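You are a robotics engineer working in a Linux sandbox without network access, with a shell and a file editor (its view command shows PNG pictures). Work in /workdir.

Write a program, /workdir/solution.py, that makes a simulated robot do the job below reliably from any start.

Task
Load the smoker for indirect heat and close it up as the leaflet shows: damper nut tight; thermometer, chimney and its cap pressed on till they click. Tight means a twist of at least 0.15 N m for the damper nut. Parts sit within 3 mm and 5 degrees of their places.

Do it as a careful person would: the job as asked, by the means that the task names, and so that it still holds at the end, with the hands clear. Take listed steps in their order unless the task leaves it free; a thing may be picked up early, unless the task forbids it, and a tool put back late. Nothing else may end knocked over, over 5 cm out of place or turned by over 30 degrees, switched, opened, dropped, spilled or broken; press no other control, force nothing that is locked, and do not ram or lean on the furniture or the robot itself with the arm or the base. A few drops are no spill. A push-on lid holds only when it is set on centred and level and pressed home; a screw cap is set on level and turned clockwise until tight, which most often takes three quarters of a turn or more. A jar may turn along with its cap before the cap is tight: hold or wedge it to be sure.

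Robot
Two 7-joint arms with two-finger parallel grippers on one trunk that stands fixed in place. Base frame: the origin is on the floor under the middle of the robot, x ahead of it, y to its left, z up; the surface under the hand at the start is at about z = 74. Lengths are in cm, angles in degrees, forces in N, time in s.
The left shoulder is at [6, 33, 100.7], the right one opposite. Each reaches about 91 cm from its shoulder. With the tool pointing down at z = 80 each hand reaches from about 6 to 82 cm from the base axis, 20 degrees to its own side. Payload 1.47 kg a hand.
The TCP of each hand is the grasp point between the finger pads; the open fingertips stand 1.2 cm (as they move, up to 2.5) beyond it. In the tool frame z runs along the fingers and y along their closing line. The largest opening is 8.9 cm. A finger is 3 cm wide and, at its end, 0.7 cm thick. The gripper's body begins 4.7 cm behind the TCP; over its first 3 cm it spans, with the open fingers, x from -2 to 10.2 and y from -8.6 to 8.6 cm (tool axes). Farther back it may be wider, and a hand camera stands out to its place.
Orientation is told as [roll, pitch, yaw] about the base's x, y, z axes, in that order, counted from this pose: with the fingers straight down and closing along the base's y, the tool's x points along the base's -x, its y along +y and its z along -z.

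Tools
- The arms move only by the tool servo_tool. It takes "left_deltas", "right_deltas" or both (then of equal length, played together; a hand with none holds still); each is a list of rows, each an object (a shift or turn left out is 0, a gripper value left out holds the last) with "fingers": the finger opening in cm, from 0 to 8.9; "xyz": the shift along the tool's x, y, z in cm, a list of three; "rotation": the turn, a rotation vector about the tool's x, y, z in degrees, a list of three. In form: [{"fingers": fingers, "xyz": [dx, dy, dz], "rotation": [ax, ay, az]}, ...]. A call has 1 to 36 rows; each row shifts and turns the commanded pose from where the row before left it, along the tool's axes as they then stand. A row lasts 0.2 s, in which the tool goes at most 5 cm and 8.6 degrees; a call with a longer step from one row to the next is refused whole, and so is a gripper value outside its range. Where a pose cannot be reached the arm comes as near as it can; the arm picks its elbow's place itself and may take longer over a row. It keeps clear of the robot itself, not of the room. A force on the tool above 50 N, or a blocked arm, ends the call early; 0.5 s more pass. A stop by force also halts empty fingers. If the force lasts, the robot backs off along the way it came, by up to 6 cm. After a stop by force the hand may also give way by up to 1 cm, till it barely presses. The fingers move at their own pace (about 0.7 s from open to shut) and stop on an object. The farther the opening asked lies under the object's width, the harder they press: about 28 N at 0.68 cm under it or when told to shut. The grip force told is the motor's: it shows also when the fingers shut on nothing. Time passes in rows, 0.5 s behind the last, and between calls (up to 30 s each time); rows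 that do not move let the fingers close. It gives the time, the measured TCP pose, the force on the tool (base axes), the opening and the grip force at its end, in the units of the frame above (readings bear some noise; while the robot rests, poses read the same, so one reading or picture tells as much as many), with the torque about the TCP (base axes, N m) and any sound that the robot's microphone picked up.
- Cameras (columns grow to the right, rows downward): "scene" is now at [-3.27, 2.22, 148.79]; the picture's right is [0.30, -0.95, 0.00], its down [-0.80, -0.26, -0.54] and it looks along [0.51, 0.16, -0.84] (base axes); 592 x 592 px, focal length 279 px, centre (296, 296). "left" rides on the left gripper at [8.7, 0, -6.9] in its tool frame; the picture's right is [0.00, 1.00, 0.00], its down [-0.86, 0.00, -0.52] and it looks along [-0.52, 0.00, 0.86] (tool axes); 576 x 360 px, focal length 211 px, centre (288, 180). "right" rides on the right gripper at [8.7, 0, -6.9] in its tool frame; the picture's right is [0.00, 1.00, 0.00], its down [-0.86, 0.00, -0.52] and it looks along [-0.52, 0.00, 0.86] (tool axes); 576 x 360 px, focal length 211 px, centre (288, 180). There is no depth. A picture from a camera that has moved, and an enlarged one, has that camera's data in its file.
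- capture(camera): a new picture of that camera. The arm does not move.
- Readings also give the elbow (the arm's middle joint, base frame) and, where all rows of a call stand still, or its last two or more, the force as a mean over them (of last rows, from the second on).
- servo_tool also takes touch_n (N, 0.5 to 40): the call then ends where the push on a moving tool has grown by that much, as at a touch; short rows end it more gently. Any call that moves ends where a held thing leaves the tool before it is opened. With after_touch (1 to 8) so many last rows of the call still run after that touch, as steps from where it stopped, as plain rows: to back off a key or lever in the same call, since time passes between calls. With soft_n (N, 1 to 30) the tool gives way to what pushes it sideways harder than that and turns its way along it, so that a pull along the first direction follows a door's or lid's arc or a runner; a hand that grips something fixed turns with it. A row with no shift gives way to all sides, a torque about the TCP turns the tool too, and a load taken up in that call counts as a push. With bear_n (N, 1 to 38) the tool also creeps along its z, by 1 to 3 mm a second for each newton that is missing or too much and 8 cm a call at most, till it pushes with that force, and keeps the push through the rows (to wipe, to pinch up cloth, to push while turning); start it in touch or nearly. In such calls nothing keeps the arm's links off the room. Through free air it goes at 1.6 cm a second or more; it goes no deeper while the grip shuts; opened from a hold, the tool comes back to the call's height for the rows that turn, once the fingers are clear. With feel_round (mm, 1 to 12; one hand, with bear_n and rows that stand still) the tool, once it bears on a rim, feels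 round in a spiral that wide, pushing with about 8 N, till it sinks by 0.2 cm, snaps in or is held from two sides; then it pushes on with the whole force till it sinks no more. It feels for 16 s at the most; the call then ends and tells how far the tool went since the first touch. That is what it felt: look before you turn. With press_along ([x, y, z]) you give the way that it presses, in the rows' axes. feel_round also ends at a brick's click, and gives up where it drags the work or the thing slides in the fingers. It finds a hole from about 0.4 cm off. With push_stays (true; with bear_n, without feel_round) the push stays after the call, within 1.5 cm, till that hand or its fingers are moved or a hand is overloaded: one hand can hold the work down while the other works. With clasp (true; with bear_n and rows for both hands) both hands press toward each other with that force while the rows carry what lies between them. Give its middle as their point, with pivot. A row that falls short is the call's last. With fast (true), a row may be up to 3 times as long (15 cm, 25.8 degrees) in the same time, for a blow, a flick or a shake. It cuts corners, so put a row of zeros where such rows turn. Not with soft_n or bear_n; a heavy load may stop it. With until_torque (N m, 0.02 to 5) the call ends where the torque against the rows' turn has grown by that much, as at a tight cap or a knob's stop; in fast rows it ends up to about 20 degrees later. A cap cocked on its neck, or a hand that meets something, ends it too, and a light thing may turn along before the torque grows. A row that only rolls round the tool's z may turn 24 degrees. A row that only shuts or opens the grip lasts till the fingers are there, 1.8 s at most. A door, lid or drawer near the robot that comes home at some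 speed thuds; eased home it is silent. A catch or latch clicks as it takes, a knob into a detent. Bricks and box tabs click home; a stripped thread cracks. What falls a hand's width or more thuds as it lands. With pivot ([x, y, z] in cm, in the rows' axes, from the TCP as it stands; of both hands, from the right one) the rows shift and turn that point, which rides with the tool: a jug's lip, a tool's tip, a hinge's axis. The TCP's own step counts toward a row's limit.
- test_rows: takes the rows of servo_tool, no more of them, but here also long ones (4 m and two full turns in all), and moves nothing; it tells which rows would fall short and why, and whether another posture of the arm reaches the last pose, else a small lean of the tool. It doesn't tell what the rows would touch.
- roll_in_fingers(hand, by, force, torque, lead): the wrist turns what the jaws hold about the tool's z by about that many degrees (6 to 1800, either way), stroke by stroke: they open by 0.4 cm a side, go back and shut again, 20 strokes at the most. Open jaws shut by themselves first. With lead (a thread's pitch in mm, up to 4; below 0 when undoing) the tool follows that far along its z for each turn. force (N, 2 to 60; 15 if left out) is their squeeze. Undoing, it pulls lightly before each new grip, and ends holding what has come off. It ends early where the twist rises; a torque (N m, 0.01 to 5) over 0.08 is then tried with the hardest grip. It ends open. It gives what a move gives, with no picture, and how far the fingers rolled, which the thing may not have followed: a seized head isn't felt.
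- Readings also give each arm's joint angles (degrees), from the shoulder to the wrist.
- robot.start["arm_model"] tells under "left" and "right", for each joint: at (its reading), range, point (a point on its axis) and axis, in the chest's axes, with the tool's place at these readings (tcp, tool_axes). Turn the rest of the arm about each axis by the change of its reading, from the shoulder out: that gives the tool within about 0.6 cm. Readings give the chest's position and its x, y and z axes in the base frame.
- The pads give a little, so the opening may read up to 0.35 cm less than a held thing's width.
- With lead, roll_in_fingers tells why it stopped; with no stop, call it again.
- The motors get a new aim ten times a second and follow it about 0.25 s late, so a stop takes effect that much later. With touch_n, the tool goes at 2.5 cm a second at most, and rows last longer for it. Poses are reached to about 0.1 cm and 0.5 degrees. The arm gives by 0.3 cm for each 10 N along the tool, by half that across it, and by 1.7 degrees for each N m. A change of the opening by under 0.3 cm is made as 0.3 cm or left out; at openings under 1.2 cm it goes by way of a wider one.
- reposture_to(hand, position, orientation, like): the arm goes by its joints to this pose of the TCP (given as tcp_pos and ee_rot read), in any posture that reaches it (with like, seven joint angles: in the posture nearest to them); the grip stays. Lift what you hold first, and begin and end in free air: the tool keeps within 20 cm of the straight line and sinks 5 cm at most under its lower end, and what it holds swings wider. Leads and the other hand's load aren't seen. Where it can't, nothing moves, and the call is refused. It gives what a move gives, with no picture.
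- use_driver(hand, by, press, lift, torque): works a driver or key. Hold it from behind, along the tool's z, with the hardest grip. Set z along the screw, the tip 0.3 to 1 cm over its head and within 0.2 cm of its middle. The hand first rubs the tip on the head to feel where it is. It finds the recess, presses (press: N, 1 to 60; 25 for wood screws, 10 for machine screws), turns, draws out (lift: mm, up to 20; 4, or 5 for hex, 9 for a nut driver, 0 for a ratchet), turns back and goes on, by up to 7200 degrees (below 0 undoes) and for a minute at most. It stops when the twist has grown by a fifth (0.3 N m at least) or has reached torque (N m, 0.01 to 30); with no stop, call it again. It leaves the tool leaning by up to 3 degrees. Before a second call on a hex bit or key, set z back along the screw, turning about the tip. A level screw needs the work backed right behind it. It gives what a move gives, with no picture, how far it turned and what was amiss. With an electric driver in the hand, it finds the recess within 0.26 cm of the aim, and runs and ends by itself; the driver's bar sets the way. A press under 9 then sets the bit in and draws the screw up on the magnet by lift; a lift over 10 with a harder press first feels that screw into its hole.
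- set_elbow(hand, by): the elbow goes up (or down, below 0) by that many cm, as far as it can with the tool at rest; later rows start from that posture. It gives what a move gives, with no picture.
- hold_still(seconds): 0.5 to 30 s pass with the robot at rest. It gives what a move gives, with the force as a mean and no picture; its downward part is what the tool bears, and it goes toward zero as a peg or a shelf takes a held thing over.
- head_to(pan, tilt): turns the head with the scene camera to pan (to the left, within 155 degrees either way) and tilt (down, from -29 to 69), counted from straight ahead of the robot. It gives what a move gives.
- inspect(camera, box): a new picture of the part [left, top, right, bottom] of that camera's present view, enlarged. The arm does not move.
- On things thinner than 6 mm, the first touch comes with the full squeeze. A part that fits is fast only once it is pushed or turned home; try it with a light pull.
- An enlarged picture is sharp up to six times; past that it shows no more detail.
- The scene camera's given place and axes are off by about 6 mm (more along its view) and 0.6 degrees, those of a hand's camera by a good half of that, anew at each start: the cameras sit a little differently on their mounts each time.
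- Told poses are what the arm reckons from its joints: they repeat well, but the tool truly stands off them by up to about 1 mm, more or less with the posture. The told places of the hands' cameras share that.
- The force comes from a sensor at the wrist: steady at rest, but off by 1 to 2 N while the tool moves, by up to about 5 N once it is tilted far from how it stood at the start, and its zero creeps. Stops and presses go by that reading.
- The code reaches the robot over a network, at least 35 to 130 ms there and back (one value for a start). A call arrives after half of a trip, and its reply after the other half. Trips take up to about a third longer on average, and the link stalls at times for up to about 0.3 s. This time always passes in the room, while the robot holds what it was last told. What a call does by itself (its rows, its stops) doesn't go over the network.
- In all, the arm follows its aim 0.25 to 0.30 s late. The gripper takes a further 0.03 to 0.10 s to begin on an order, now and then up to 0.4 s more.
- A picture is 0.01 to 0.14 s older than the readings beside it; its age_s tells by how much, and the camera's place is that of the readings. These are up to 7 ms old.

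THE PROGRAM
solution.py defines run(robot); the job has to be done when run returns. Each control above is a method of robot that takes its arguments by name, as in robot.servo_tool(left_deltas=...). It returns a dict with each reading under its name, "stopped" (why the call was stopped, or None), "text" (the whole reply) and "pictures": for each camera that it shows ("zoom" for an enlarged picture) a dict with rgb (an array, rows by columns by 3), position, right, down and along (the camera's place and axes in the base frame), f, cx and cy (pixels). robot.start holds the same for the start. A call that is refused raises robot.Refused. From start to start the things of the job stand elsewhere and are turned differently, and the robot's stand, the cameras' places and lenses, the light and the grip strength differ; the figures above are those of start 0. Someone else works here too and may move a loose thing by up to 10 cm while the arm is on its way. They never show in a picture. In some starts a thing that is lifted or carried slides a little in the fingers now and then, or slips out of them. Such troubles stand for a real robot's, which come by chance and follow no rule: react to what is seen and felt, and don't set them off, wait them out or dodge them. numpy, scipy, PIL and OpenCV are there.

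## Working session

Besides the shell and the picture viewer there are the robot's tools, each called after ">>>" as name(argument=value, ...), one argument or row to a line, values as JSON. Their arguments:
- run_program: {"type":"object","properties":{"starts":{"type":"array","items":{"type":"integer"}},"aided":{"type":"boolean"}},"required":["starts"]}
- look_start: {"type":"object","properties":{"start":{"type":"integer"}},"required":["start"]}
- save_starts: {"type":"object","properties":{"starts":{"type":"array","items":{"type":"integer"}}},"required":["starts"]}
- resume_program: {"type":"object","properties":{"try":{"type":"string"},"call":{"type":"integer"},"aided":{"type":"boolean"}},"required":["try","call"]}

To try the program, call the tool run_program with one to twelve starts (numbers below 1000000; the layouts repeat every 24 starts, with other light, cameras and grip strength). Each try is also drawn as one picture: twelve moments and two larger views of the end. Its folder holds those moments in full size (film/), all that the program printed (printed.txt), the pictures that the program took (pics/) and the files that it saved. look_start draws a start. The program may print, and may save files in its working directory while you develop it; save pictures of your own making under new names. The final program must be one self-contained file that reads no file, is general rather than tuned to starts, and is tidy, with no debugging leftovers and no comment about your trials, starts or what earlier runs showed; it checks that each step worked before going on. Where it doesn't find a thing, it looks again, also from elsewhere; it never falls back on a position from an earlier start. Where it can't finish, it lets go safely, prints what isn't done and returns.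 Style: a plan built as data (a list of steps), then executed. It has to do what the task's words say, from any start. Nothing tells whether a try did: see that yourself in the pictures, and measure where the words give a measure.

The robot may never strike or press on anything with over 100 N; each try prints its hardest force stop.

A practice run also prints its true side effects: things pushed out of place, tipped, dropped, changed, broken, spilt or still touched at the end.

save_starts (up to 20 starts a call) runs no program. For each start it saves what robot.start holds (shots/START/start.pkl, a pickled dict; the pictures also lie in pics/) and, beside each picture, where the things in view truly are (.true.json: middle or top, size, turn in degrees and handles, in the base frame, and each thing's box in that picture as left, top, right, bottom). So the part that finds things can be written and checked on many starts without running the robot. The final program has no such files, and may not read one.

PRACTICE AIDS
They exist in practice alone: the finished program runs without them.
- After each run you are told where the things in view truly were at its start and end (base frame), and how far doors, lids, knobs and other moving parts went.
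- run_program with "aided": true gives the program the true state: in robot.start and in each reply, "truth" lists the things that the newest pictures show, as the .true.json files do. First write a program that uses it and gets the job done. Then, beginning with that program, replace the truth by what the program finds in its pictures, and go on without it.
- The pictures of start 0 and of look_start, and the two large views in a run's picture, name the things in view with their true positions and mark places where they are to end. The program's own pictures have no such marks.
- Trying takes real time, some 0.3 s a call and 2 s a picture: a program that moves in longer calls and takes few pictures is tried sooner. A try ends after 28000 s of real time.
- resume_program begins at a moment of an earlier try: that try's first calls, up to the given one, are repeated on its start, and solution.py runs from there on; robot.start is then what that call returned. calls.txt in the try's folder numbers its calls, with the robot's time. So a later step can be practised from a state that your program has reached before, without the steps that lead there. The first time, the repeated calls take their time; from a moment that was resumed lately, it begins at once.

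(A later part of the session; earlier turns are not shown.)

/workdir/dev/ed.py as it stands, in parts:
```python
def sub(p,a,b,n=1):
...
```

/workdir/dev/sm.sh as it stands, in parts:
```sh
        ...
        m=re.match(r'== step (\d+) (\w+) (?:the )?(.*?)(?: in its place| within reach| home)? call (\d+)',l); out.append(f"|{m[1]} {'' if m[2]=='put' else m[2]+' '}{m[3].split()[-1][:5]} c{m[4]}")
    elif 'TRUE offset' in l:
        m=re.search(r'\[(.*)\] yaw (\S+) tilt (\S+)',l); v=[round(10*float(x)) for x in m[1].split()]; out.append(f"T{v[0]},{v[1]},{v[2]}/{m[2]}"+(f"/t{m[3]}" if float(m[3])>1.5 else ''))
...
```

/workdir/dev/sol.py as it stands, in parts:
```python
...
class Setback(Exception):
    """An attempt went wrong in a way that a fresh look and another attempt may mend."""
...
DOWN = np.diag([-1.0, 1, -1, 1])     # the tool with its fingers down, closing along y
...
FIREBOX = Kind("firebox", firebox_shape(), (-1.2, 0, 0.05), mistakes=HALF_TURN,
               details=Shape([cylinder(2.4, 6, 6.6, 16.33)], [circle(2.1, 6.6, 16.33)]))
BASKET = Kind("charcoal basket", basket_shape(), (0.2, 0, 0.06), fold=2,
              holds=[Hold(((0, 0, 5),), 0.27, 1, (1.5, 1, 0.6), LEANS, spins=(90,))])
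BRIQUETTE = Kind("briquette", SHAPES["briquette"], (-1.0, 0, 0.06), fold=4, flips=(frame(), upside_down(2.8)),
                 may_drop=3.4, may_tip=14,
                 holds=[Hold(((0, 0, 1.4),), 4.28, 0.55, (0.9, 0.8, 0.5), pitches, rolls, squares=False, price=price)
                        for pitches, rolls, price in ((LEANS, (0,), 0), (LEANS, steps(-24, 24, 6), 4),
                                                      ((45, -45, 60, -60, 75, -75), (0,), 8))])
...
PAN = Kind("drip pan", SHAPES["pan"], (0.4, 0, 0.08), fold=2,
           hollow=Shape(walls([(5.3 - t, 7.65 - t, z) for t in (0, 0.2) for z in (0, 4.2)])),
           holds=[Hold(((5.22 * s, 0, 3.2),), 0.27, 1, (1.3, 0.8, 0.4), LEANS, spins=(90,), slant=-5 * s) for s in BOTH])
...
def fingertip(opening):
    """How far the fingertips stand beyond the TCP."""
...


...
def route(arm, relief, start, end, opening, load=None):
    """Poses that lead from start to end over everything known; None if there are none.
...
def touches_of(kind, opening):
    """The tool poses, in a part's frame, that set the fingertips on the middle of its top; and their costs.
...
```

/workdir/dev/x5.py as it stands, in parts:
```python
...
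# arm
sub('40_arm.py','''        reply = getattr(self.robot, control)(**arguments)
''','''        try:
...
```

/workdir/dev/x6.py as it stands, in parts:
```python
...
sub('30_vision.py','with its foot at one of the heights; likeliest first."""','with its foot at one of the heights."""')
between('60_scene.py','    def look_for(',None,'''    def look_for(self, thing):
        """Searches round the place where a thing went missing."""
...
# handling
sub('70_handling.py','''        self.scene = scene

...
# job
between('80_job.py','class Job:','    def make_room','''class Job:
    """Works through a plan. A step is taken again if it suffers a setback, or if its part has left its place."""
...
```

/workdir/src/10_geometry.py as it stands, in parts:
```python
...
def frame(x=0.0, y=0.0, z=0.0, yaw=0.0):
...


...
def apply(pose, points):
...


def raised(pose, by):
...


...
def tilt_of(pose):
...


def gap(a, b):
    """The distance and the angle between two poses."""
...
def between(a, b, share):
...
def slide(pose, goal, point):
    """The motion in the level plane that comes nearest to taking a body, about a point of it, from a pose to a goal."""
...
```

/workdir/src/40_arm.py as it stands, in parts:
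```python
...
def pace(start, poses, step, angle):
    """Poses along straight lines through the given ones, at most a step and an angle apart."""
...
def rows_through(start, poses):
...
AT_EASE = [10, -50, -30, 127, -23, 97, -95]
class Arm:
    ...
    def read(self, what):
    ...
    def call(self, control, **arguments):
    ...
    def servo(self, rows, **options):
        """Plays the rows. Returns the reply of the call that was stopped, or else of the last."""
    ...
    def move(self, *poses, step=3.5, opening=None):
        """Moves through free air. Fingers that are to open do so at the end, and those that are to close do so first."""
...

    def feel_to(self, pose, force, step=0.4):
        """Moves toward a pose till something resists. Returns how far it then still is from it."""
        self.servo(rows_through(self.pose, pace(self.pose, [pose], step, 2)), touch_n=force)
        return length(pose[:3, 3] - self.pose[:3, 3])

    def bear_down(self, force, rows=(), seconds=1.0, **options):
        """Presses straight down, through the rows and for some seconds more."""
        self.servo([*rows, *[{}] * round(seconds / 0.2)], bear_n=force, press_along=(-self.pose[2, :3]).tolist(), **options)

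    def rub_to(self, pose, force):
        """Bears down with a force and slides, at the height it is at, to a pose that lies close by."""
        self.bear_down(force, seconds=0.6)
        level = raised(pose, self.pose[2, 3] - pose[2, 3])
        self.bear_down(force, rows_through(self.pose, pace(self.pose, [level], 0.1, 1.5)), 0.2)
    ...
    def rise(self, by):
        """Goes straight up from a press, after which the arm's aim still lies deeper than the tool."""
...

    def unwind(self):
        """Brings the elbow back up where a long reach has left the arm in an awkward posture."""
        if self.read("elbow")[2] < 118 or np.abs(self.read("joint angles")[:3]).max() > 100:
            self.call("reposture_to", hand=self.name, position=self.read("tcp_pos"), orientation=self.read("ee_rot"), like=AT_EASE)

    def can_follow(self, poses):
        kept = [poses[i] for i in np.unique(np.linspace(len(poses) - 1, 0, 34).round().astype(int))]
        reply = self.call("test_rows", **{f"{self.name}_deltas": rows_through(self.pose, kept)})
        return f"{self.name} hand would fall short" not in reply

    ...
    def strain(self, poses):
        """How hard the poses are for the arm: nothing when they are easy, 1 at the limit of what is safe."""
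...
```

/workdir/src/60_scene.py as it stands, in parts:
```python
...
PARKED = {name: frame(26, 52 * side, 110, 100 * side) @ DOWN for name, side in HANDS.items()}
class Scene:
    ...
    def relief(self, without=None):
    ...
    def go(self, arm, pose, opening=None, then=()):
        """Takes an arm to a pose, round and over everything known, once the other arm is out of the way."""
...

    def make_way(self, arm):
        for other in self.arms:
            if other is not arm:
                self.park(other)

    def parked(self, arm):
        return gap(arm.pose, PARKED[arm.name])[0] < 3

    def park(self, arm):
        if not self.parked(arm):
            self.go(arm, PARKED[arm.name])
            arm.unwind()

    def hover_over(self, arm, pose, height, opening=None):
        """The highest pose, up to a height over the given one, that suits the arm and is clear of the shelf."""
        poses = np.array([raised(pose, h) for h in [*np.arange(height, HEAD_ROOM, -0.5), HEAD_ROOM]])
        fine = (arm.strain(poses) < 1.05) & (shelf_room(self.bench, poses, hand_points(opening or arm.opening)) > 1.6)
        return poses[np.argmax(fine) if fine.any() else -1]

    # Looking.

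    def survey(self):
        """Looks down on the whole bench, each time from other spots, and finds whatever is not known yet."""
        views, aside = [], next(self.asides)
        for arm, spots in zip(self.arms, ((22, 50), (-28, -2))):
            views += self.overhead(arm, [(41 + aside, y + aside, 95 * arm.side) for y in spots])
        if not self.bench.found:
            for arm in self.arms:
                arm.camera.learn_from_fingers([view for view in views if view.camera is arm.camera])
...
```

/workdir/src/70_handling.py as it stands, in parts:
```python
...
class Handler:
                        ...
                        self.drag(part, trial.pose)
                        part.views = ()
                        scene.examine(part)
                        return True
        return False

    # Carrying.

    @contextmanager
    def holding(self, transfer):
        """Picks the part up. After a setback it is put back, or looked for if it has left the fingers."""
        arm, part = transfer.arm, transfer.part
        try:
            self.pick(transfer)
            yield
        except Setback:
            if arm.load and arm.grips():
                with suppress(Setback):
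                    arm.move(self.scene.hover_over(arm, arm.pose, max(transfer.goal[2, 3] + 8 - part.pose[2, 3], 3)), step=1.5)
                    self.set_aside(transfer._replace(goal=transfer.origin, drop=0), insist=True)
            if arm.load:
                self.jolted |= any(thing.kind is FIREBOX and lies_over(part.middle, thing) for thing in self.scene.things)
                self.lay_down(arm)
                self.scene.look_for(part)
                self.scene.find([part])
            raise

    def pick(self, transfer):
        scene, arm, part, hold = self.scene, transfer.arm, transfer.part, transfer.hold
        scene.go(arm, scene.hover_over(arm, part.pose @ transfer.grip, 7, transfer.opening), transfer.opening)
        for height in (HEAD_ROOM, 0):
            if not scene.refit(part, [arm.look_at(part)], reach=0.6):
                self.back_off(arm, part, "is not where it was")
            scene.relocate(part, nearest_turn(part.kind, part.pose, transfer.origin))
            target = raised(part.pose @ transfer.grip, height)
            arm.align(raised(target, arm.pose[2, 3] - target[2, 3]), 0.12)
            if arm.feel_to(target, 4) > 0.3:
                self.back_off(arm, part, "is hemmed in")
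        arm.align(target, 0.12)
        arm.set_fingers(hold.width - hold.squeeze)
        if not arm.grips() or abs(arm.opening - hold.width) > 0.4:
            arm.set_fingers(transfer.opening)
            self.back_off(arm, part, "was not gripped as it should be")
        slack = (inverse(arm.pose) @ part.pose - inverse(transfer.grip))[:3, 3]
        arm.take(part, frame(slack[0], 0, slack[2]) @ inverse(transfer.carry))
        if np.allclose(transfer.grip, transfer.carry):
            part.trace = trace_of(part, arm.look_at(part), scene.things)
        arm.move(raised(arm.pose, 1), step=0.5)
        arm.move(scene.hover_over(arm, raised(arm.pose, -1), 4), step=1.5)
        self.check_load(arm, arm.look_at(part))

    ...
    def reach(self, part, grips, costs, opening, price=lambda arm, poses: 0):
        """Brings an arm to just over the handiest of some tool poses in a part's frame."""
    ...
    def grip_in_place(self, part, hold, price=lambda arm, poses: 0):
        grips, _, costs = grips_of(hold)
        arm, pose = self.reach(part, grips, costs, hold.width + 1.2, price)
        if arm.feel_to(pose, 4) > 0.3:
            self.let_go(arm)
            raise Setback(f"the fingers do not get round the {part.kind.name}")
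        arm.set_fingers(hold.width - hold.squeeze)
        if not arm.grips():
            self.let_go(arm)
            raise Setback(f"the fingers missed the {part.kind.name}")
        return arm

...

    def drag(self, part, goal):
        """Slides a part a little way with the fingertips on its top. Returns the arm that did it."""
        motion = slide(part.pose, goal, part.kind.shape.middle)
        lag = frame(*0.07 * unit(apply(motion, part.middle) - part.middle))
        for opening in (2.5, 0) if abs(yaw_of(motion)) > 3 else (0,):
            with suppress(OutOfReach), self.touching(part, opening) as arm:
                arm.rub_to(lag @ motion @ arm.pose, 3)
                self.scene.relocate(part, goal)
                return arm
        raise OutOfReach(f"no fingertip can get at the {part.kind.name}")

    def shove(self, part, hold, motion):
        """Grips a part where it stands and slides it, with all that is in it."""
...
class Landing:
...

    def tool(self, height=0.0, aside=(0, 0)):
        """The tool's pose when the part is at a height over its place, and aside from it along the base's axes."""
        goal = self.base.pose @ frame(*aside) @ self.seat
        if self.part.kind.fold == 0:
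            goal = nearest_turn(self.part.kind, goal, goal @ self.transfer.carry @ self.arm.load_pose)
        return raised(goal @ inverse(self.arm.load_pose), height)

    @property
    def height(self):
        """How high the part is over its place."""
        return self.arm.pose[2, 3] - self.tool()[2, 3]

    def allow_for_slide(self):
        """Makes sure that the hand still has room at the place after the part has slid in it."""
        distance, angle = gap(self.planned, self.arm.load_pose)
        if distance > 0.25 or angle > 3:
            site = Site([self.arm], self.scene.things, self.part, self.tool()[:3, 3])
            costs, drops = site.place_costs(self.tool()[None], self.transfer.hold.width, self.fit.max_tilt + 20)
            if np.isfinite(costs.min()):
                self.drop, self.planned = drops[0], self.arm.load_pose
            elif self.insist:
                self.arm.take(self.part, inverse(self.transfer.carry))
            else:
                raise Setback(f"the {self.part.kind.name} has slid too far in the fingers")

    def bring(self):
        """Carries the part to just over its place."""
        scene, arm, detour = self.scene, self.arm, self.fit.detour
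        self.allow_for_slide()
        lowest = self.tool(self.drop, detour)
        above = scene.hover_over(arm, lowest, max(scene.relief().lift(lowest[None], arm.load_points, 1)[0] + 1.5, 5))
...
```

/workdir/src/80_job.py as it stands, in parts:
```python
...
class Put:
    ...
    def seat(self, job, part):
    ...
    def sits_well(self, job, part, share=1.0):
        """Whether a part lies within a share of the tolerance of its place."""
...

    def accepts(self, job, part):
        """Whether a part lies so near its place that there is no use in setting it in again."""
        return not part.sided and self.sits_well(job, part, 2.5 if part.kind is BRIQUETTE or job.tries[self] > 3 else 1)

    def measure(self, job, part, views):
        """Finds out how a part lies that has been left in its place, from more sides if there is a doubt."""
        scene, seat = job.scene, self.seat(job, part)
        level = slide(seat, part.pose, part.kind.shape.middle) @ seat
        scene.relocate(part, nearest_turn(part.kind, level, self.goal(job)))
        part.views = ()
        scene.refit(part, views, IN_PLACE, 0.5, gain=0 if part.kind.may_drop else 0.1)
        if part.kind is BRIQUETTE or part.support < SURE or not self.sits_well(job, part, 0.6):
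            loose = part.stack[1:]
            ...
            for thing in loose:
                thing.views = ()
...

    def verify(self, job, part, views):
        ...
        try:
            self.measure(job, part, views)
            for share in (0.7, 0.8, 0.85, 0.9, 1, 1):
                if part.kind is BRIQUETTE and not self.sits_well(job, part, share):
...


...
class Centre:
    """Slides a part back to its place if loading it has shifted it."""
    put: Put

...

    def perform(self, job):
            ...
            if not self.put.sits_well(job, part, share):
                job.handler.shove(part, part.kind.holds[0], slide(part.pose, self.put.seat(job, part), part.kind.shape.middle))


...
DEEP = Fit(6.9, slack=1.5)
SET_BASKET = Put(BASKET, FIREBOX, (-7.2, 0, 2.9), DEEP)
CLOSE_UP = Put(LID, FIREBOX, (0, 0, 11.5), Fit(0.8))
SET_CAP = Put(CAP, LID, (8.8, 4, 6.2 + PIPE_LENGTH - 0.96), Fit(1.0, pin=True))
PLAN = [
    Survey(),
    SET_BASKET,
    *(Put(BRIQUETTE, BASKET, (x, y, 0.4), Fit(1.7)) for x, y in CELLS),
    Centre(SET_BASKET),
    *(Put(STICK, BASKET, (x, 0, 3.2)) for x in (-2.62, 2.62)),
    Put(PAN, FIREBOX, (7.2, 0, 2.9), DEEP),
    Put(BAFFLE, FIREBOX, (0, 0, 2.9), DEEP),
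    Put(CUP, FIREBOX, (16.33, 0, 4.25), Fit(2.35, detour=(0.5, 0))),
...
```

```bash
cd /workdir; awk '/== step 28/,/== step 30/' runs/027_start36/log.txt | grep -v "refit\|load v" | cut -c1-230 | head -70
```

```text
== step 28 stand the chimney pipe the right way up call 774 t 1287.2 real 2052
   c776 1294s l 29  p[25.81,51.86,110.03] r[0.0,-0.1,100.3] F[0.2,-0.3,0.4] T[0.05,0.01,0.02] w4.39 g0.1 J[52,-76,-36,123,-42,121,-63] e112  
   c777 1296s l reposture_to {'position': [25.81,51.86,110.03],'orientation': [0.0,-0.1,100.3],'like': [10,-50,-30,127,-23,97,-95]} p[25.82,51.88,109.98] r[0.2,-0.2,100.0] F[0.3,0.0,0.5] T[0.02,0.02,0.02] w4.39 g0.1 J[10,-50,-30,1
   c779 1303s r 32  p[84.29,-24.21,87.41] r[-0.1,31.5,-140.2] F[0.5,1.4,1.1] T[-0.22,0.12,-0.1] w8.88 g0.0 J[-11,58,24,59,0,41,-41] e112  
   c782 1308s r 25  p[71.44,-15.74,100.41] r[-0.4,-10.8,-19.9] F[1.4,1.5,0.3] T[-0.21,0.22,-0.09] w8.88 g0.0 J[-4,41,37,62,-32,77,-131] e120  
   c785 1316s r 36  p[73.92,-30.06,100.41] r[-7.9,-6.2,84.4] F[0.6,1.9,0.1] T[-0.26,0.09,-0.07] w8.88 g0.0 J[1,37,-1,62,6,73,95] e121  
   c786 1318s r 8  p[74.35,-32.51,100.38] r[0.2,-10.9,40.0] F[0.9,2.0,0.4] T[-0.29,0.13,-0.06] w8.88 g0.1 J[2,39,-8,58,13,75,134] e120  
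  freely v[229, 230, 231] 2.4s chimney cap [ 87.27 -21.66  75.8 ] yaw -8 tilt 0 sup 0.76 
  choose 0.4s chimney cap [ 87.27 -21.66  75.8 ] yaw -8 tilt 0 sup 0.76 right cost 5.22 open 6.5 drop 0.00 tilts 30/30/0 tip[0.3  0.17 1.74] to [60.54  0.2  96.04]
   c791 1330s r 36  p[75.33,-24.91,87.15] r[-18.2,16.9,155.6] F[0.9,1.2,0.4] T[-0.15,0.14,-0.08] w6.6 g0.1 J[-8,37,16,92,-2,29,26] e121  
   c792 1335s r 25  p[86.5,-22.1,82.26] r[0.0,30.0,-157.9] F[0.7,1.4,0.5] T[-0.2,0.13,-0.12] w6.6 g0.1 J[-4,66,21,53,-15,35,-12] e108  
   c794 1336s r 2  p[86.55,-21.95,82.21] r[0.0,30.0,-157.9] F[0.6,1.2,0.5] T[-0.16,0.11,-0.1] w6.6 g0.2 J[-4,66,21,52,-15,35,-12] e108  
   c795 1338s r 5 {'touch_n': 4} p[86.49,-21.93,80.29] r[0.0,30.0,-157.4] F[0.9,1.2,0.6] T[-0.16,0.15,-0.1] w6.6 g0.1 J[-4,68,21,52,-15,34,-13] e107  
   c797 1340s r 7 {'touch_n': 4} p[86.52,-22.0,77.79] r[0.0,30.0,-157.4] F[0.9,1.4,0.7] T[-0.19,0.17,-0.11] w6.6 g0.1 J[-4,71,21,51,-15,32,-14] e106  
   c798 1342s r 2  p[86.52,-22.02,77.78] r[0.0,30.0,-157.4] F[0.7,1.4,0.6] T[-0.17,0.15,-0.11] w4.76 g24.1 J[-4,71,21,51,-15,32,-14] e106  
   c800 1343s r 3  p[86.5,-22.0,78.81] r[0.0,30.0,-157.4] F[0.6,1.5,0.2] T[-0.21,0.11,-0.13] w4.76 g24.6 J[-4,70,21,51,-15,33,-13] e106  
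   c801 1344s r 3  p[86.53,-22.03,81.79] r[0.0,30.0,-157.4] F[0.7,1.6,0.2] T[-0.21,0.12,-0.13] w4.76 g24.3 J[-4,67,21,52,-14,35,-13] e108  
   c804 1352s r 36  p[63.51,-5.33,101.06] r[0.0,30.0,-152.3] F[1.1,1.0,0.3] T[-0.14,0.19,-0.06] w4.76 g24.4 J[-4,14,31,107,-11,32,5] e128  
   c805 1354s r 10  p[59.88,-0.21,104.83] r[-0.2,30.0,-150.4] F[0.7,1.3,0.5] T[-0.19,0.13,-0.1] w4.76 g24.8 J[0,10,33,104,-11,37,9] e129  
   c807 1357s r 9 {'touch_n': 3} p[59.75,-0.25,101.36] r[-0.2,30.0,-150.5] F[0.7,1.3,0.5] T[-0.19,0.14,-0.09] w4.76 g24.7 J[1,12,32,108,-13,32,11] e128  
   c809 1358s r 2  p[59.87,-0.21,101.38] r[-0.2,30.0,-150.4] F[0.5,1.4,0.2] T[-0.19,0.1,-0.1] w4.76 g24.3 J[1,12,32,108,-13,32,11] e128  
   c810 1361s r 12 {'touch_n': 3} p[59.83,-0.21,100.02] r[0.3,30.1,-150.2] F[0.9,1.4,1.2] T[-0.17,0.14,-0.1] w4.76 g24.3 J[2,13,32,110,-15,30,12] e128 row 12 (right hand): TOUCH 
   c811 1362s r 2  p[59.83,-0.21,100.01] r[0.3,30.1,-150.2] F[0.7,1.3,0.4] T[-0.18,0.12,-0.09] w5.29 g0.0 J[2,13,32,110,-15,30,12] e128  
   c812 1364s r 4  p[59.78,-0.21,101.99] r[0.3,30.1,-150.2] F[0.5,1.3,0.3] T[-0.17,0.08,-0.11] w5.29 g0.1 J[1,12,32,108,-13,33,11] e128  
   c813 1365s r 4  p[59.84,-0.22,107.99] r[0.3,30.1,-150.2] F[0.7,1.5,0.4] T[-0.2,0.12,-0.11] w5.29 g0.1 J[1,9,33,100,-10,42,8] e129  
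The chimney cap is 0.02 cm and 0.0 degrees off its place.
   c816 1369s r 11  p[60.52,0.16,105.1] r[0.1,-0.2,-150.7] F[1.2,2.0,0.0] T[-0.3,0.18,-0.03] w0.0 g21.9 J[18,41,29,47,-19,95,9] e120  
   c817 1370s r 2  p[60.61,0.22,103.85] r[0.0,-0.1,-150.4] F[0.8,2.3,-0.4] T[-0.33,0.12,-0.03] w0.0 g21.7 J[17,40,29,51,-18,92,10] e120  
   c818 1371s r 2  p[60.6,0.22,104.01] r[0.0,0.0,-150.4] F[1.0,2.4,0.4] T[-0.35,0.15,-0.04] w0.0 g21.4 J[17,40,29,51,-18,92,10] e120  
   c819 1372s r 2  p[60.49,0.21,103.91] r[0.0,0.0,-150.4] F[1.1,2.4,-0.1] T[-0.35,0.17,-0.03] w0.0 g22.2 J[17,40,29,52,-18,92,10] e120  
   c820 1372s r 2  p[60.57,0.21,103.88] r[0.0,0.0,-150.4] F[1.4,2.2,-0.1] T[-0.32,0.2,-0.04] w0.0 g22.4 J[17,40,29,52,-18,92,10] e120  
   c821 1377s r 35 {'touch_n': 2.5} p[60.57,0.11,102.34] r[0.0,0.0,-150.4] F[0.7,1.9,0.4] T[-0.29,0.12,-0.03] w0.0 g22.0 J[16,39,29,56,-18,88,10] e120 row 22 (right hand): TOUCH ['heard: snap']
   c822 1379s r 3  p[60.57,0.15,103.49] r[0.0,0.0,-150.4] F[1.0,2.0,-0.1] T[-0.29,0.14,-0.04] w0.0 g21.9 J[16,40,29,53,-18,91,10] e120  
   c823 1380s r 3  p[60.58,0.14,105.99] r[0.0,0.0,-150.4] F[0.9,2.1,0.0] T[-0.3,0.13,-0.04] w0.0 g22.1 J[19,42,28,44,-19,97,9] e119  
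== step 29 press the chimney pipe home call 823 t 1379.8 real 2187
   c825 1382s r 5  p[60.18,0.02,108.09] r[-0.1,10.0,-150.5] F[0.6,1.7,0.0] T[-0.24,0.09,-0.07] w0.0 g21.8 J[11,28,31,68,-15,78,10] e125  
   c826 1383s r 4  p[60.22,-0.05,103.94] r[0.0,10.0,-150.4] F[1.1,1.8,0.2] T[-0.25,0.17,-0.06] w0.0 g21.2 J[9,26,30,76,-15,71,10] e125  
   c827 1384s r 2  p[60.16,0.05,103.88] r[-0.1,10.0,-150.4] F[0.7,2.0,0.3] T[-0.29,0.11,-0.07] w0.0 g22.2 J[9,26,30,76,-15,71,10] e125  
   c828 1385s r 2  p[60.19,-0.04,103.88] r[-0.1,10.0,-150.4] F[1.0,2.0,0.5] T[-0.3,0.16,-0.07] w0.0 g21.3 J[9,26,30,76,-15,71,10] e125  
   c829 1388s r 15 {'touch_n': 2.5} p[60.27,-0.09,102.34] r[-0.1,10.0,-150.4] F[0.9,1.4,0.7] T[-0.22,0.15,-0.06] w0.0 g21.3 J[9,26,30,79,-15,68,10] e125 row 10 (right hand): TOUCH 
   c830 1389s r 5 {'bear_n': 16} p[60.28,0.19,102.25] r[-0.1,11.0,-150.4] F[0.0,1.8,14.9] T[-0.22,0.17,-0.07] w0.0 g22.4 J[9,26,30,80,-15,67,10] e125  
   c831 1391s r 5 {'bear_n': 26} p[60.29,0.06,102.21] r[0.0,11.5,-150.4] F[-2.5,-1.4,25.7] T[-0.3,0.25,-0.03] w0.0 g21.7 J[8,25,30,81,-15,66,10] e125  ['heard: snap']
   c832 1392s r 3  p[60.3,0.06,102.23] r[0.0,11.0,-150.4] F[0.1,1.2,11.7] T[-0.22,0.17,-0.08] w0.0 g22.5 J[9,26,30,80,-15,67,10] e125  
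   c833 1393s r 3  p[60.22,-0.05,102.42] r[0.0,10.2,-150.4] F[0.8,1.8,-0.1] T[-0.25,0.12,-0.07] w0.0 g21.7 J[9,26,30,79,-15,68,10] e125  
   c834 1394s r 3  p[60.24,-0.06,103.59] r[0.0,10.2,-150.4] F[1.0,1.8,0.2] T[-0.25,0.15,-0.07] w0.0 g21.8 J[10,26,30,77,-15,70,10] e125  
   c835 1396s r 4  p[60.23,-0.07,108.61] r[0.0,10.2,-150.4] F[0.8,1.8,-0.2] T[-0.25,0.11,-0.07] w0.0 g21.5 J[12,27,30,67,-15,79,9] e125  
== step 31 press the chimney cap home call 835 t 1395.7 real 2220
   c837 1402s r 28  p[26.03,-51.98,110.23] r[-0.2,-0.2,-99.8] F[0.8,2.3,0.0] T[-0.32,0.12,-0.04] w0.0 g21.9 J[-13,-42,-19,128,-13,93,-108] e126  
END calls 837 t 1401.9 real 2228
```

```bash
cd /workdir; cat dev/sm.sh; sh dev/sm.sh 027 | cut -c1-900; grep -h "TRUE offset" runs/02[4-7]*/log.txt | grep -v briquette | sort | awk '{print}' | cut -c1-80 | awk '{k=$3; c[k]++; printf "%s | ", $0; if (c[k]%2==0) printf "\n"}' | sed 's/  TRUE offset //g' | head -60
```

```text
# sm.sh RUN : summary of the steps of all starts of a run
for d in /workdir/runs/$1*; do echo "#### $(basename $d)"; python - $d/log.txt <<'PY'
import sys,re
out=[];cur=''
for l in open(sys.argv[1]):
    l=l.rstrip()
    if l.startswith('== step'):
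        m=re.match(r'== step (\d+) (\w+) (?:the )?(.*?)(?: in its place| within reach| home)? call (\d+)',l); out.append(f"|{m[1]} {'' if m[2]=='put' else m[2]+' '}{m[3].split()[-1][:5]} c{m[4]}")
    elif 'TRUE offset' in l:
        m=re.search(r'\[(.*)\] yaw (\S+) tilt (\S+)',l); v=[round(10*float(x)) for x in m[1].split()]; out.append(f"T{v[0]},{v[1]},{v[2]}/{m[2]}"+(f"/t{m[3]}" if float(m[3])>1.5 else ''))
    elif 'degrees off' in l: m=re.search(r'([\d.]+) (?:mm|cm) and ([\d.]+)',l); out.append(f"e{float(m[1])*(10 if ' cm ' in l else 1):.1f}/{float(m[2]):.0f}")
    elif 'SLID' in l: out.append('SLID')
    elif 'TRUTH moved' in l: out.append('\n   '+re.sub(r'\s+',' ',l)+'\n')
    elif not l.startswith(' ') or l.startswith('  File'): out.append('\n   !'+l[:170]+'\n')
print(re.sub(r'\n\s*\n','\n',' '.join(out)))
PY
done
#### 027_start24
|0 find parts c0 |1 baske c55 e0.6/0 T0,0,0/0 |2 briqu c86 e3.0/2 T1,-1,0/3 
    TRUTH moved charcoal briquette [55.4 22.6 78.7] -> [55.7 22.8 78.7] tilt 0 call 124
 e0.6/0 T-1,1,0/1 |3 briqu c135 
   !Trying to put the briquette in its place: the briquette left the fingers.
 |3 briqu c162 e3.5/1 T-3,0,0/0 
    TRUTH moved charcoal briquette [45.5 23.1 78.7] -> [45.5 22.7 78.7] tilt 0 call 219
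 e1.1/1 T0,0,0/1 |4 briqu c230 SLID SLID e1.1/2 T0,0,0/-2/t180 |5 briqu c264 e0.2/0 T-1,0,0/0 |6 briqu c300 e2.0/2 T0,3,0/1 |7 briqu c336 e2.4/1 T0,-3,0/1 e0.5/1 T0,-1,0/0 |8 centre baske c387 |9 stick c387 e2.7/0 T-1,-3,0/0 |10 stick c418 e7.2/6 T7,0,0/-6 
   !Trying to put the hickory stick in its place: the hickory stick is off its place.
 |10 stick c453 e0.9/0 T-1,0,0/0 |11 pan c493 e1.3/0 T1,0,0/0 |12 baffl c526 e0.5/0 T-1,0,0/0 |13 cup c557 e1.0/0 |14 grate c605 e0.5/0 T-1,1,0/0 |15 brisk c636 e1.4/0 T0,0,0/0 |16 bring dampe c669 |17 bring nut c669 |18 bring therm c669 |19 bring pipe c669 |20 bring cap c669 |21 lid c669 e0.7/0 T0,0,0/0 |22 dampe c703 e0.7/0 T0,0,0/0 |23 nut c741 SLID e0.1/0 |24 tighten nut c816 |25 therm c831 e0.3/0 |26 press therm c873 |27 pipe c881 
   !Trying to put the chimney pipe in its place: the chimney pipe left the fingers.
 |27 pipe c963 e0.1/0 |28 stand up c1035 e0.4/0 
   !The chimney cap stood 2.66 cm over the chimney pipe.
   !Trying to stand the chimney pipe the right way up: it is upside down.
 |27 pipe c1109 SLID 
   !Trying to put the chimney pipe in its place: the chimney pipe left the fingers.
 |27 pipe c1186 SLID e0.3/0 |28 stand up c1233 e0.8/0 |29 press pipe c1275 |31 press cap c1287 
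   !END calls 1289 t 2168.2 real 3184

#### 027_start35
|0 find parts c0 |1 baske c115 e0.4/0 T-1,0,0/0 |2 briqu c145 e0.5/2 T0,2,0/-2 |3 briqu c178 e2.5/1 T-1,2,0/0 e0.7/0 T-1,-1,0/0 |4 briqu c230 e0.5/0 T-1,0,0/-1 |5 briqu c264 SLID e0.7/1 T0,-1,0/1 |6 briqu c296 e2.2/0 T0,2,0/1 e1.7/1 T1,-1,0/1 |7 briqu c352 e1.4/1 T-1,0,0/0 |8 centre baske c383 |9 stick c383 SLID e1.2/0 T-1,-2,0/0 |10 stick c410 e0.7/0 T-1,-1,0/0 |11 pan c438 e1.0/0 T-1,2,0/0 |12 baffl c477 e0.7/0 T-2,0,0/0 |13 cup c518 e0.9/0 |14 grate c573 e0.7/0 T-2,1,0/0 |15 brisk c606 e0.9/0 T-2,-1,0/0 |16 bring dampe c648 |17 bring nut c648 |18 bring therm c648 |19 bring pipe c648 |20 bring cap c648 |21 lid c648 e0.7/0 T-2,1,0/0 |22 dampe c683 e0.8/0 T0,0,0/0 |23 nut c732 e0.5/0 |24 tighten nut c807 |25 therm c825 e1.0/0 |26 press therm c872 |27 pipe c880 
   !Trying to put the chimney pipe in its place: there is no way for the left arm.
 |27 pipe c939 
   !Trying to put the chimney pipe in its place: there is nowhere to look from.
 |27 pipe c944 
   !Trying to put the chimney pipe in its place: there is no way for the left arm.
 |27 pipe c945 
   !Trying to put the chimney pipe in its place: there is nowhere to look from.
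   !Not done: put the chimney pipe in its place.
   !Not done: stand the chimney pipe the right way up.
   !Not done: press the chimney pipe home.
   !Not done: put the chimney cap in its place.
   !Not done: press the chimney cap home.
   !END calls 951 t 1567.3 real 2462

#### 027_start36
|0 find parts c0 |1 baske c32 e0.7/0 T0,-2,0/0 |2 briqu c63 e3.5/0 T-4,-1,0/0 
    TRUTH moved charcoal briquette [61.8 19.2 78.7] -> [61.9 18.8 78.7] tilt 0 call 104
 e3.1/0 T2,0,0/0 e0.5/0 T-1,-1,0/0 |3 briqu c133 e2.0/0 T2,-2,0/1 |4 briqu c170 e1.5/2 T1,-1,0/3 |5 briqu c202 SLID e0.6/0 T1,0,0/0 |6 briqu c233 SLID e1.8/0 T-1,-2,0/0 |7 briqu c268 e3.0/1 T1,-3,0/1 
    TRUTH moved charcoal briquette [51.4 13.7 78.7] -> [51.8 13.7 78.7] tilt 0 call 306
 e0.5/0 T1,1,0/0 |8 centre baske c317 |9 stick c317 e0.9/3 T-1,0,0/-3 |10 stick c350 e1.6/0 T1,0,0/0 |11 pan c375 e2.9/0 T-3,-1,0/1 |12 baffl c414 e0.4/0 T0,-1,0/1 |13 cup c448 e0.9/0 |14 grate c487 e0.5/0 T-1,0,0/1 |15 brisk c519 e0.9/1 T0,-1,0/1 |16 bring dampe c560 |17 bring nut c560 |18 bring therm c560 |19 bring pipe c560 |20 bring cap c560 |21 lid c560 e0.9/0 T0,0,0/1 |22 dampe c591 e0.3/0 T0,1,0/0 |23 nut c629 e0.6/0 |24 tighten nut c661 |25 therm c678 e0.8/0 |26 press therm c722 |27 pipe c730 e0.7/0 |28 stand up c774 e0.2/0 |29 press pipe c823 |31 press cap c835 
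   !END calls 837 t 1401.9 real 2228

#### 027_start37
|0 find parts c0 |1 baske c33 SLID e3.6/0 T-1,1,0/0 
   !Trying to put the charcoal basket in its place: the charcoal basket is off its place.
 |1 baske c71 e0.6/0 T-1,-2,0/0 |2 briqu c107 e3.1/0 T-3,-2,0/0 e0.8/0 T-1,0,0/0 |3 briqu c157 e2.5/0 T2,1,0/1 
    TRUTH moved charcoal briquette [42.2 18.1 78.7] -> [41.9 18.3 78.7] tilt 0 call 195
 e0.8/0 T-1,-2,0/0 |4 briqu c205 e1.4/3 T1,0,0/-3 |5 briqu c242 e2.7/1 T0,3,0/0 e0.3/1 T0,0,0/1 |6 briqu c292 e0.8/1 T0,1,0/1 |7 briqu c326 e1.6/1 T-1,1,0/0 |8 centre baske c362 |9 stick c362 e1.6/0 T-1,-2,0/0 |10 stick c386 SLID e0.3/1 T0,0,0/0 |11 pan c408 e1.2/0 T0,1,0/0 |12 baffl c440 e0.5/0 T-1,1,0/0 |13 cup c473 e0.9/0 |14 grate c511 e0.5/0 T-2,0,0/0 |15 brisk c546 e0.5/1 T-1,-1,0/1 |16 bring dampe c580 |17 bring nut c580 |18 bring therm c580 |19 bring pipe c580 |20 bring cap c580 |21 lid c580 e0.6/0 T-1,0,0/1 |22 dampe c612 e0.7/0 T-1,1,0/0 |23 nut c648 e0.2/0 |24 tighten nut c689 |25 therm c701 e1.0/0 |26 press therm c749 |27 pipe c757 e0.8/0 |28 stand up c801 e0.9/0 
   !The chimney cap stood 2.66 cm over the chimney pipe.
   !Trying to stand the chimney pipe the right way up: it is upside down.
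 |27 pipe c874 SLID e0.2/0 |28 stand up c940 e0.7/0 |29 press pipe c982 |31 press cap c992 
   !END calls 994 t 1617.3 real 2642

brisket [ 0.04 -0.11  0.03] yaw 1 tilt 0 | brisket [-0.06 -0.07  0.03] yaw 1 tilt 0 | 
brisket [-0.16 -0.1   0.03] yaw 0 tilt 0 | brisket [0.04 0.   0.03] yaw 0 tilt 0 | 
charcoal basket [ 0.04 -0.17  0.  ] yaw 0 tilt 0 | charcoal basket [-0.06  0.    0.  ] yaw 0 tilt 0 | 
charcoal basket [-0.06  0.14  0.  ] yaw 0 tilt 0 | charcoal basket [-0.07 -0.16  0.  ] yaw 0 tilt 0 | 
charcoal basket [-0.16  0.1   0.  ] yaw 0 tilt 0 | charcoal basket [0.04 0.   0.  ] yaw 0 tilt 0 | 
charcoal basket [0.04 0.1  0.  ] yaw 0 tilt 0 | cooking grate [-0.06  0.1   0.  ] yaw 0 tilt 0 | cooking grate [-0.06 -0.04  0.  ] yaw 1 tilt 0 | 
cooking grate [-0.16  0.1   0.  ] yaw 0 tilt 0 | cooking grate [-0.16 -0.01  0.  ] yaw 0 tilt 0 | 
drip pan [-0.06  0.2   0.  ] yaw 0 tilt 0 | drip pan [-0.26 -0.12  0.  ] yaw 1 tilt 0 | 
drip pan [0.05 0.13 0.  ] yaw 0 tilt 0 | drip pan [0.14 0.   0.  ] yaw 0 tilt 0 | 
heat baffle [ 0.04 -0.14 -0.  ] yaw 1 tilt 0 | heat baffle [-0.06  0.   -0.  ] yaw 0 tilt 0 | 
heat baffle [-0.06  0.08 -0.  ] yaw 0 tilt 0 | heat baffle [-0.16  0.   -0.  ] yaw 0 tilt 0 | 
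hickory stick [ 0.08  0.05 -0.  ] yaw 0 tilt 0 | hickory stick [ 0.68  0.   -0.  ] yaw -6 tilt 0 | 
hickory stick [-0.02  0.01 -0.  ] yaw 0 tilt 0 | hickory stick [-0.08 -0.05 -0.  ] yaw -3 tilt 0 | 
hickory stick [-0.08 -0.2  -0.  ] yaw 0 tilt 0 | hickory stick [-0.08 -0.3  -0.  ] yaw 0 tilt 0 | 
hickory stick [-0.09 -0.21 -0.  ] yaw 0 tilt 0 | hickory stick [-0.12  0.   -0.  ] yaw 0 tilt 0 | 
hickory stick [-0.12 -0.1  -0.  ] yaw 0 tilt 0 | lid [ 0.04 -0.04  0.  ] yaw 1 tilt 0 | lid [-0.06  0.    0.  ] yaw 0 tilt 0 | 
lid [-0.06  0.1   0.  ] yaw 0 tilt 0 | lid [-0.06 -0.02  0.  ] yaw 1 tilt 0 | 
lid [-0.16  0.    0.  ] yaw 0 tilt 0 | lid [-0.16  0.    0.  ] yaw 0 tilt 0 | 
lid [-0.16  0.1   0.  ] yaw 0 tilt 0 | lid [-0.16  0.1   0.  ] yaw 0 tilt 0 | 
lid [-0.16  0.1   0.  ] yaw 0 tilt 0 | lid [0.04 0.   0.  ] yaw 0 tilt 0 | 
vent damper [ 0.  0. -0.] yaw 0 tilt 0 | vent damper [ 0.  0. -0.] yaw 0 tilt 0 | 
vent damper [-0.   0.1 -0. ] yaw 0 tilt 0 | vent damper [-0.11  0.1  -0.  ] yaw 0 tilt 0 | 
```

```bash
cd /workdir; mkdir -p dev/snap/src_c13 && cp src/*.py dev/snap/src_c13/; cat > dev/p40.py <<'EOF'
from ed import *
# A: gentle feel
between('70_handling.py','    @contextmanager\n    def touching','    def drag(','''    @contextmanager
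    def touching(self, part, opening, way=((-1, 0.2),), price=lambda arm, poses: 0):
        """Sets the fingertips on top of a part, by way of some heights over it with a step length for each."""
        arm, pose = self.reach(part, *touches_of(part.kind, opening), opening, price)
        try:
            if not any(arm.feel_to(raised(pose, height), 2.5, step) for height, step in way):
                raise Setback(f"the fingertips missed the {part.kind.name}")
            yield arm
        finally:
            arm.rise(1.2)
            arm.move(self.scene.hover_over(arm, arm.pose, 5), step=2)

    def feel_top(self, part, arms):
        """Feels gently, with an upright hand, how high a part's top lies. Returns the height and the arm that felt it."""
        def price(arm, poses):
            return np.where(arm in arms, tilt_of(poses @ DOWN) + 3 * arm.strain(poses), np.inf)

        with self.touching(part, part.kind.straddle, ((0.8, 0.15), (-0.06, 0.025), (-0.8, 0.025)), price) as arm:
            return apply(arm.pose, (0, 0, fingertip(arm.opening)))[2], arm

''')
# C: long ways aimed anew; feel_to tells whether it met something
between('40_arm.py','    def feel_to(','    def bear_down(','''    def feel_to(self, pose, force, step=0.4):
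        """Moves toward a pose and tells whether it met something. A long way is aimed anew near its end."""
        distance = gap(self.pose, pose)[0]
        stops = [between(pose, self.pose, 1.5 / distance), pose] if distance > 3.2 else [pose]
        return any(self.servo(rows_through(self.pose, pace(self.pose, [stop], step, 2)), touch_n=force)["stopped"]
                   for stop in stops)

    def blocked_from(self, pose):
        """Feels its way to a pose and tells whether it stayed short of it."""
        self.feel_to(pose, 4)
        return gap(self.pose, pose)[0] > 0.3

''')
sub('70_handling.py','if arm.feel_to(target, 4) > 0.3:','if arm.blocked_from(target):')
sub('70_handling.py','if arm.feel_to(pose, 4) > 0.3:','if arm.blocked_from(pose):')
# B: flipped wrist
between('40_arm.py','    def unwind(','    def can_follow(','''    @property
    def flipped(self):
        """Whether a long reach has taken the wrist over its dead point, beyond which it has little room."""
        roll, bend = self.read("joint angles")[4:6]
        return abs(roll) > 90 and bend < -15

    @property
    def awkward(self):
        return self.flipped or self.read("elbow")[2] < 118 or np.abs(self.read("joint angles")[:3]).max() > 100

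    def ease_to(self, pose):
        """Goes by the joints to a pose, and to an easy posture there. This takes much free air."""
        angles = Rotation.from_matrix((pose @ DOWN)[:3, :3]).as_euler("xyz", degrees=True)
        self.call("reposture_to", hand=self.name, position=pose[:3, 3].tolist(), orientation=angles.tolist(), like=AT_EASE)

''')
between('60_scene.py','    def make_way(','    def hover_over(','''    def make_way(self, arm):
        """Parks the other arm, and this one too if it has to get out of a bad posture first."""
        for other in self.arms:
            if other is not arm or arm.flipped and not arm.load:
                self.park(other)

    def parked(self, arm):
        return gap(arm.pose, PARKED[arm.name])[0] < 3

    def park(self, arm):
        if not self.parked(arm):
            try:
                self.go(arm, PARKED[arm.name])
            except Setback:
                self.withdraw(arm)
            if arm.awkward or not self.parked(arm):
                arm.ease_to(PARKED[arm.name])

    def withdraw(self, arm):
        """Takes an arm up and back, as well as it can follow, to where it has free air all round."""
        x, y, z = arm.pose[:3, 3]
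        free = frame(np.clip(x, 34, 48) - x, 0, max(114 - z, 0)) @ arm.pose
        with suppress(Setback):
            arm.move(*route(arm, self.relief(), arm.pose, free, arm.opening) or [arm.pose])
        if gap(arm.pose, free)[0] > 8:
            raise Setback(f"the {arm.name} arm is stuck")

''')
# acceptance
between('80_job.py','    def accepts(','    def measure(','''    def accepts(self, job, part):
        """Whether a part lies so near its place that there is no use in setting it in again."""
        share = 2.5 if part.kind in (BRIQUETTE, BASKET, PAN) else np.interp(job.tries[self], (2, 3, 4), (0.75, 1, 2.5))
        return not part.sided and self.sits_well(job, part, share)

''')
sub('80_job.py','for share in (0.7, 0.8, 0.85, 0.9, 1, 1):','for share in (0.6, 0.7, 0.8, 0.9, 1, 1):')
sub('80_job.py','"""Slides a part back to its place if loading it has shifted it."""','"""Slides a part that has some play to the middle of its place."""')
sub('80_job.py','''                job.handler.shove(part, part.kind.holds[0], slide(part.pose, self.put.seat(job, part), part.kind.shape.middle))
''','''                motion = slide(part.pose, self.put.seat(job, part), part.kind.shape.middle)
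                job.handler.shove(part, part.kind.holds[0], motion)
        if not self.put.sits_well(job, part) and job.tries[self] < 3:
            raise Setback(f"the {part.kind.name} is off its place")
''')
sub('80_job.py','''SET_BASKET = Put(BASKET, FIREBOX, (-7.2, 0, 2.9), DEEP)
''','''SET_BASKET = Put(BASKET, FIREBOX, (-7.2, 0, 2.9), DEEP)
SET_PAN = Put(PAN, FIREBOX, (7.2, 0, 2.9), DEEP)
''')
sub('80_job.py','''    SET_BASKET,
''','''    SET_BASKET,
    Centre(SET_BASKET),
''')
sub('80_job.py','''    Put(PAN, FIREBOX, (7.2, 0, 2.9), DEEP),
''','''    SET_PAN,
    Centre(SET_PAN),
''')
EOF
cd dev && python p40.py && cd .. && python dev/build.py && grep -n "feel_to\|unwind" src/*.py | cut -c1-170; cat dev/dry.py | head -90; grep -n "def between" -A8 src/10_geometry.py
```

```text
2484 lines
src/40_arm.py:104:    def feel_to(self, pose, force, step=0.4):
src/40_arm.py:113:        self.feel_to(pose, 4)
src/70_handling.py:177:                arm.feel_to(raised(arm.pose, TABLE - apply(arm.pose, arm.load_points)[:, 2].min()), 3)
src/70_handling.py:229:            if not any(arm.feel_to(raised(pose, height), 2.5, step) for height, step in way):
src/70_handling.py:236:    def feel_top(self, part, arms):
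src/70_handling.py:351:            self.arm.feel_to(self.tool(height, aside), 3, step)
src/70_handling.py:375:            self.arm.feel_to(raised(self.arm.pose, min((self.drop or -0.3) - self.height, -0.1)), 3, 0.16)
src/80_job.py:266:        top, arm = job.handler.feel_top(cap, job.scene.arms)
src/80_job.py:272:        rise = top - job.handler.feel_top(part, [arm])[0]
"""whole job on a kinematic fake robot, no vision. dry.py [-v] layout[:seed] ..."""
from fake import *
import io,contextlib,traceback
V='-v' in sys.argv
class G: width=0; log=[]
def servo_tool(s,**k):
    if k.get('touch_n')==2.5: return s.read()
    for h in HANDS:
        for row in k.get(h+'_deltas',[]):
            s.rows+=1; s.P[h]=s.P[h]@twist(np.r_[row.get('xyz',[0,0,0]),row.get('rotation',[0,0,0])])
            if 'fingers' in row: s.w[h]=max(row['fingers'],G.width)
    return {**s.read(),'heard':'snap' if k.get('bear_n',0)>10 else None}
Fake.servo_tool=servo_tool
Fake.roll_in_fingers=lambda s,**k:{**s.read(),'stopped':'torque asked for'}
Arm.look=lambda *a,**k:None
def refit(s,t,*a,**k): t.support=1; t.views=(1,); return True
Scene.refit=refit; Scene.survey=lambda *a:None; sol.trace_of=lambda *a:None
Scene.examine=lambda s,t:(s.look_round(t.middle,t.kind.shape.radius+3*t.kind.small,2+t.kind.small),setattr(t,'views',(1,)))
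Handler.check_load=lambda *a:None; Landing.sight=lambda s:None
def wrap(cls,name,before=None,after=None):
    f=getattr(cls,name)
    def g(*a,**k):
        if before: before(*a,**k)
        r=f(*a,**k)
        if after: after(r,*a,**k)
        return r
    setattr(cls,name,g)
def short(k): return k.name.split()[-1][:5]
def desc(x): return f"{short(x.part.kind)} {x.arm.name[0]} c{x.cost:.1f}"+(f' d{x.drop:.1f}' if x.drop else '')+f' t{tilt_of(x.origin@x.grip@DOWN):.0f}/{tilt_of(x.goal@x.carry@DOWN):.0f}'+(f' tip{tilt_of(x.goal):.0f}' if tilt_of(x.goal)>1 else '')
def onpick(s,x):
    G.width=x.hold.width
    if V or x.cost>(19 if x.part.kind is BRIQUETTE else 7): G.log.append(desc(x))
wrap(Handler,'pick',onpick,lambda *a:setattr(G,'width',0))
wrap(Handler,'grip_in_place',lambda s,p,h,*a:setattr(G,'width',h.width),lambda *a:setattr(G,'width',0))
wrap(Handler,'set_aside',lambda s,x,**k:G.log.append('STAGE '+desc(x)))
wrap(Handler,'draw_firebox',None,lambda r,s,b,by:G.log.append(f'DRAW {r} {b.pose[:2,3].round(1)}'))
wrap(Handler,'reach',None,lambda r,s,p,g,c,o,*a:(tilt_of(r[1]@DOWN)>(15 if p.kind is BRIQUETTE else 1)) and G.log.append(f'reach {short(p.kind)} o{o} t{tilt_of(r[1]@DOWN):.0f}'))
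_verify=Put.verify
def verify(step,job,part,arm,*a):
    if part.kind is BRIQUETTE:
        part.base=job.the(step.onto)
        try: job.handler.drag(part,step.seat(job,part))
        except Setback as e: G.log.append(str(e))
    return _verify(step,job,part,arm,*a)
Put.verify=verify
_feel=Handler.feel_top
def feel_top(s,part,arms):
    z,arm=_feel(s,part,arms); s.n=getattr(s,'n',0)+1
    return (0 if part.kind is PIPE else 2.6 if s.n==1 else 2.8),arm
Handler.feel_top=feel_top
def shuffle(job,seed):
    """moves loose things about a little, as other layouts might"""
    rng=np.random.default_rng(seed); T=job.scene.inventory; B=T[0].pose
    for t in T[1:]:
        if t.kind is BOARD: continue
        for _ in range(20):
            big=t.kind is FIREBOX; m=frame(*t.middle[:2]); new=frame(*rng.uniform(-1,1,2)*(0.5 if big else 5))@m@frame(yaw=rng.uniform(-1,1)*(12 if big else 180 if t.kind.small else 30))@inverse(m)@t.pose
            c=apply(inverse(B)@new,t.kind.shape.hull)
            rel=Relief([o for o in T if o is not t],new[:3,3])
            if np.abs(c[:,0]).max()<31 and np.abs(c[:,1]).max()<47 and not ((c[:,0]>21.9)&(np.abs(c[:,1])<22.4)).any() and c[:,2].min()<.1 and rel.lift(new[None],t.kind.shape.surface,1.5)[0]<.05: t.pose=new; break
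if __name__=='__main__':
  sol.ATTEMPTS=2
  for arg in [a for a in sys.argv[1:] if a!='-v']:
    s,*seed=map(int,arg.split(':')); job=world(s); G.log=[]; G.width=0; t0=time.time(); out=io.StringIO()
    if seed: shuffle(job,seed[0])
    with contextlib.redirect_stdout(out): job.work(); job.retire()
    bad=[l for l in out.getvalue().split('\n') if l and 'degrees off' not in l]
    print(arg,f'{time.time()-t0:.0f}s rows {job.scene.arms[0].robot.rows}','; '.join(G.log+bad),'LEFT %d %s'%(len(job.left),[t.middle.round() for t in job.scene.inventory if t.kind is job.left[0].part][:1]) if job.left else '',flush=True)
62:def between(a, b, share):
63-    motion = motion_of(inverse(a) @ b)
64-    return a @ twist(share * motion)
65-
66-
67-def slide(pose, goal, point):
68-    """The motion in the level plane that comes nearest to taking a body, about a point of it, from a pose to a goal."""
69-    return frame(*apply(goal, point)[:2], 0, yaw_of(goal @ inverse(pose))) @ frame(*-apply(pose, point)[:2])
70-
```

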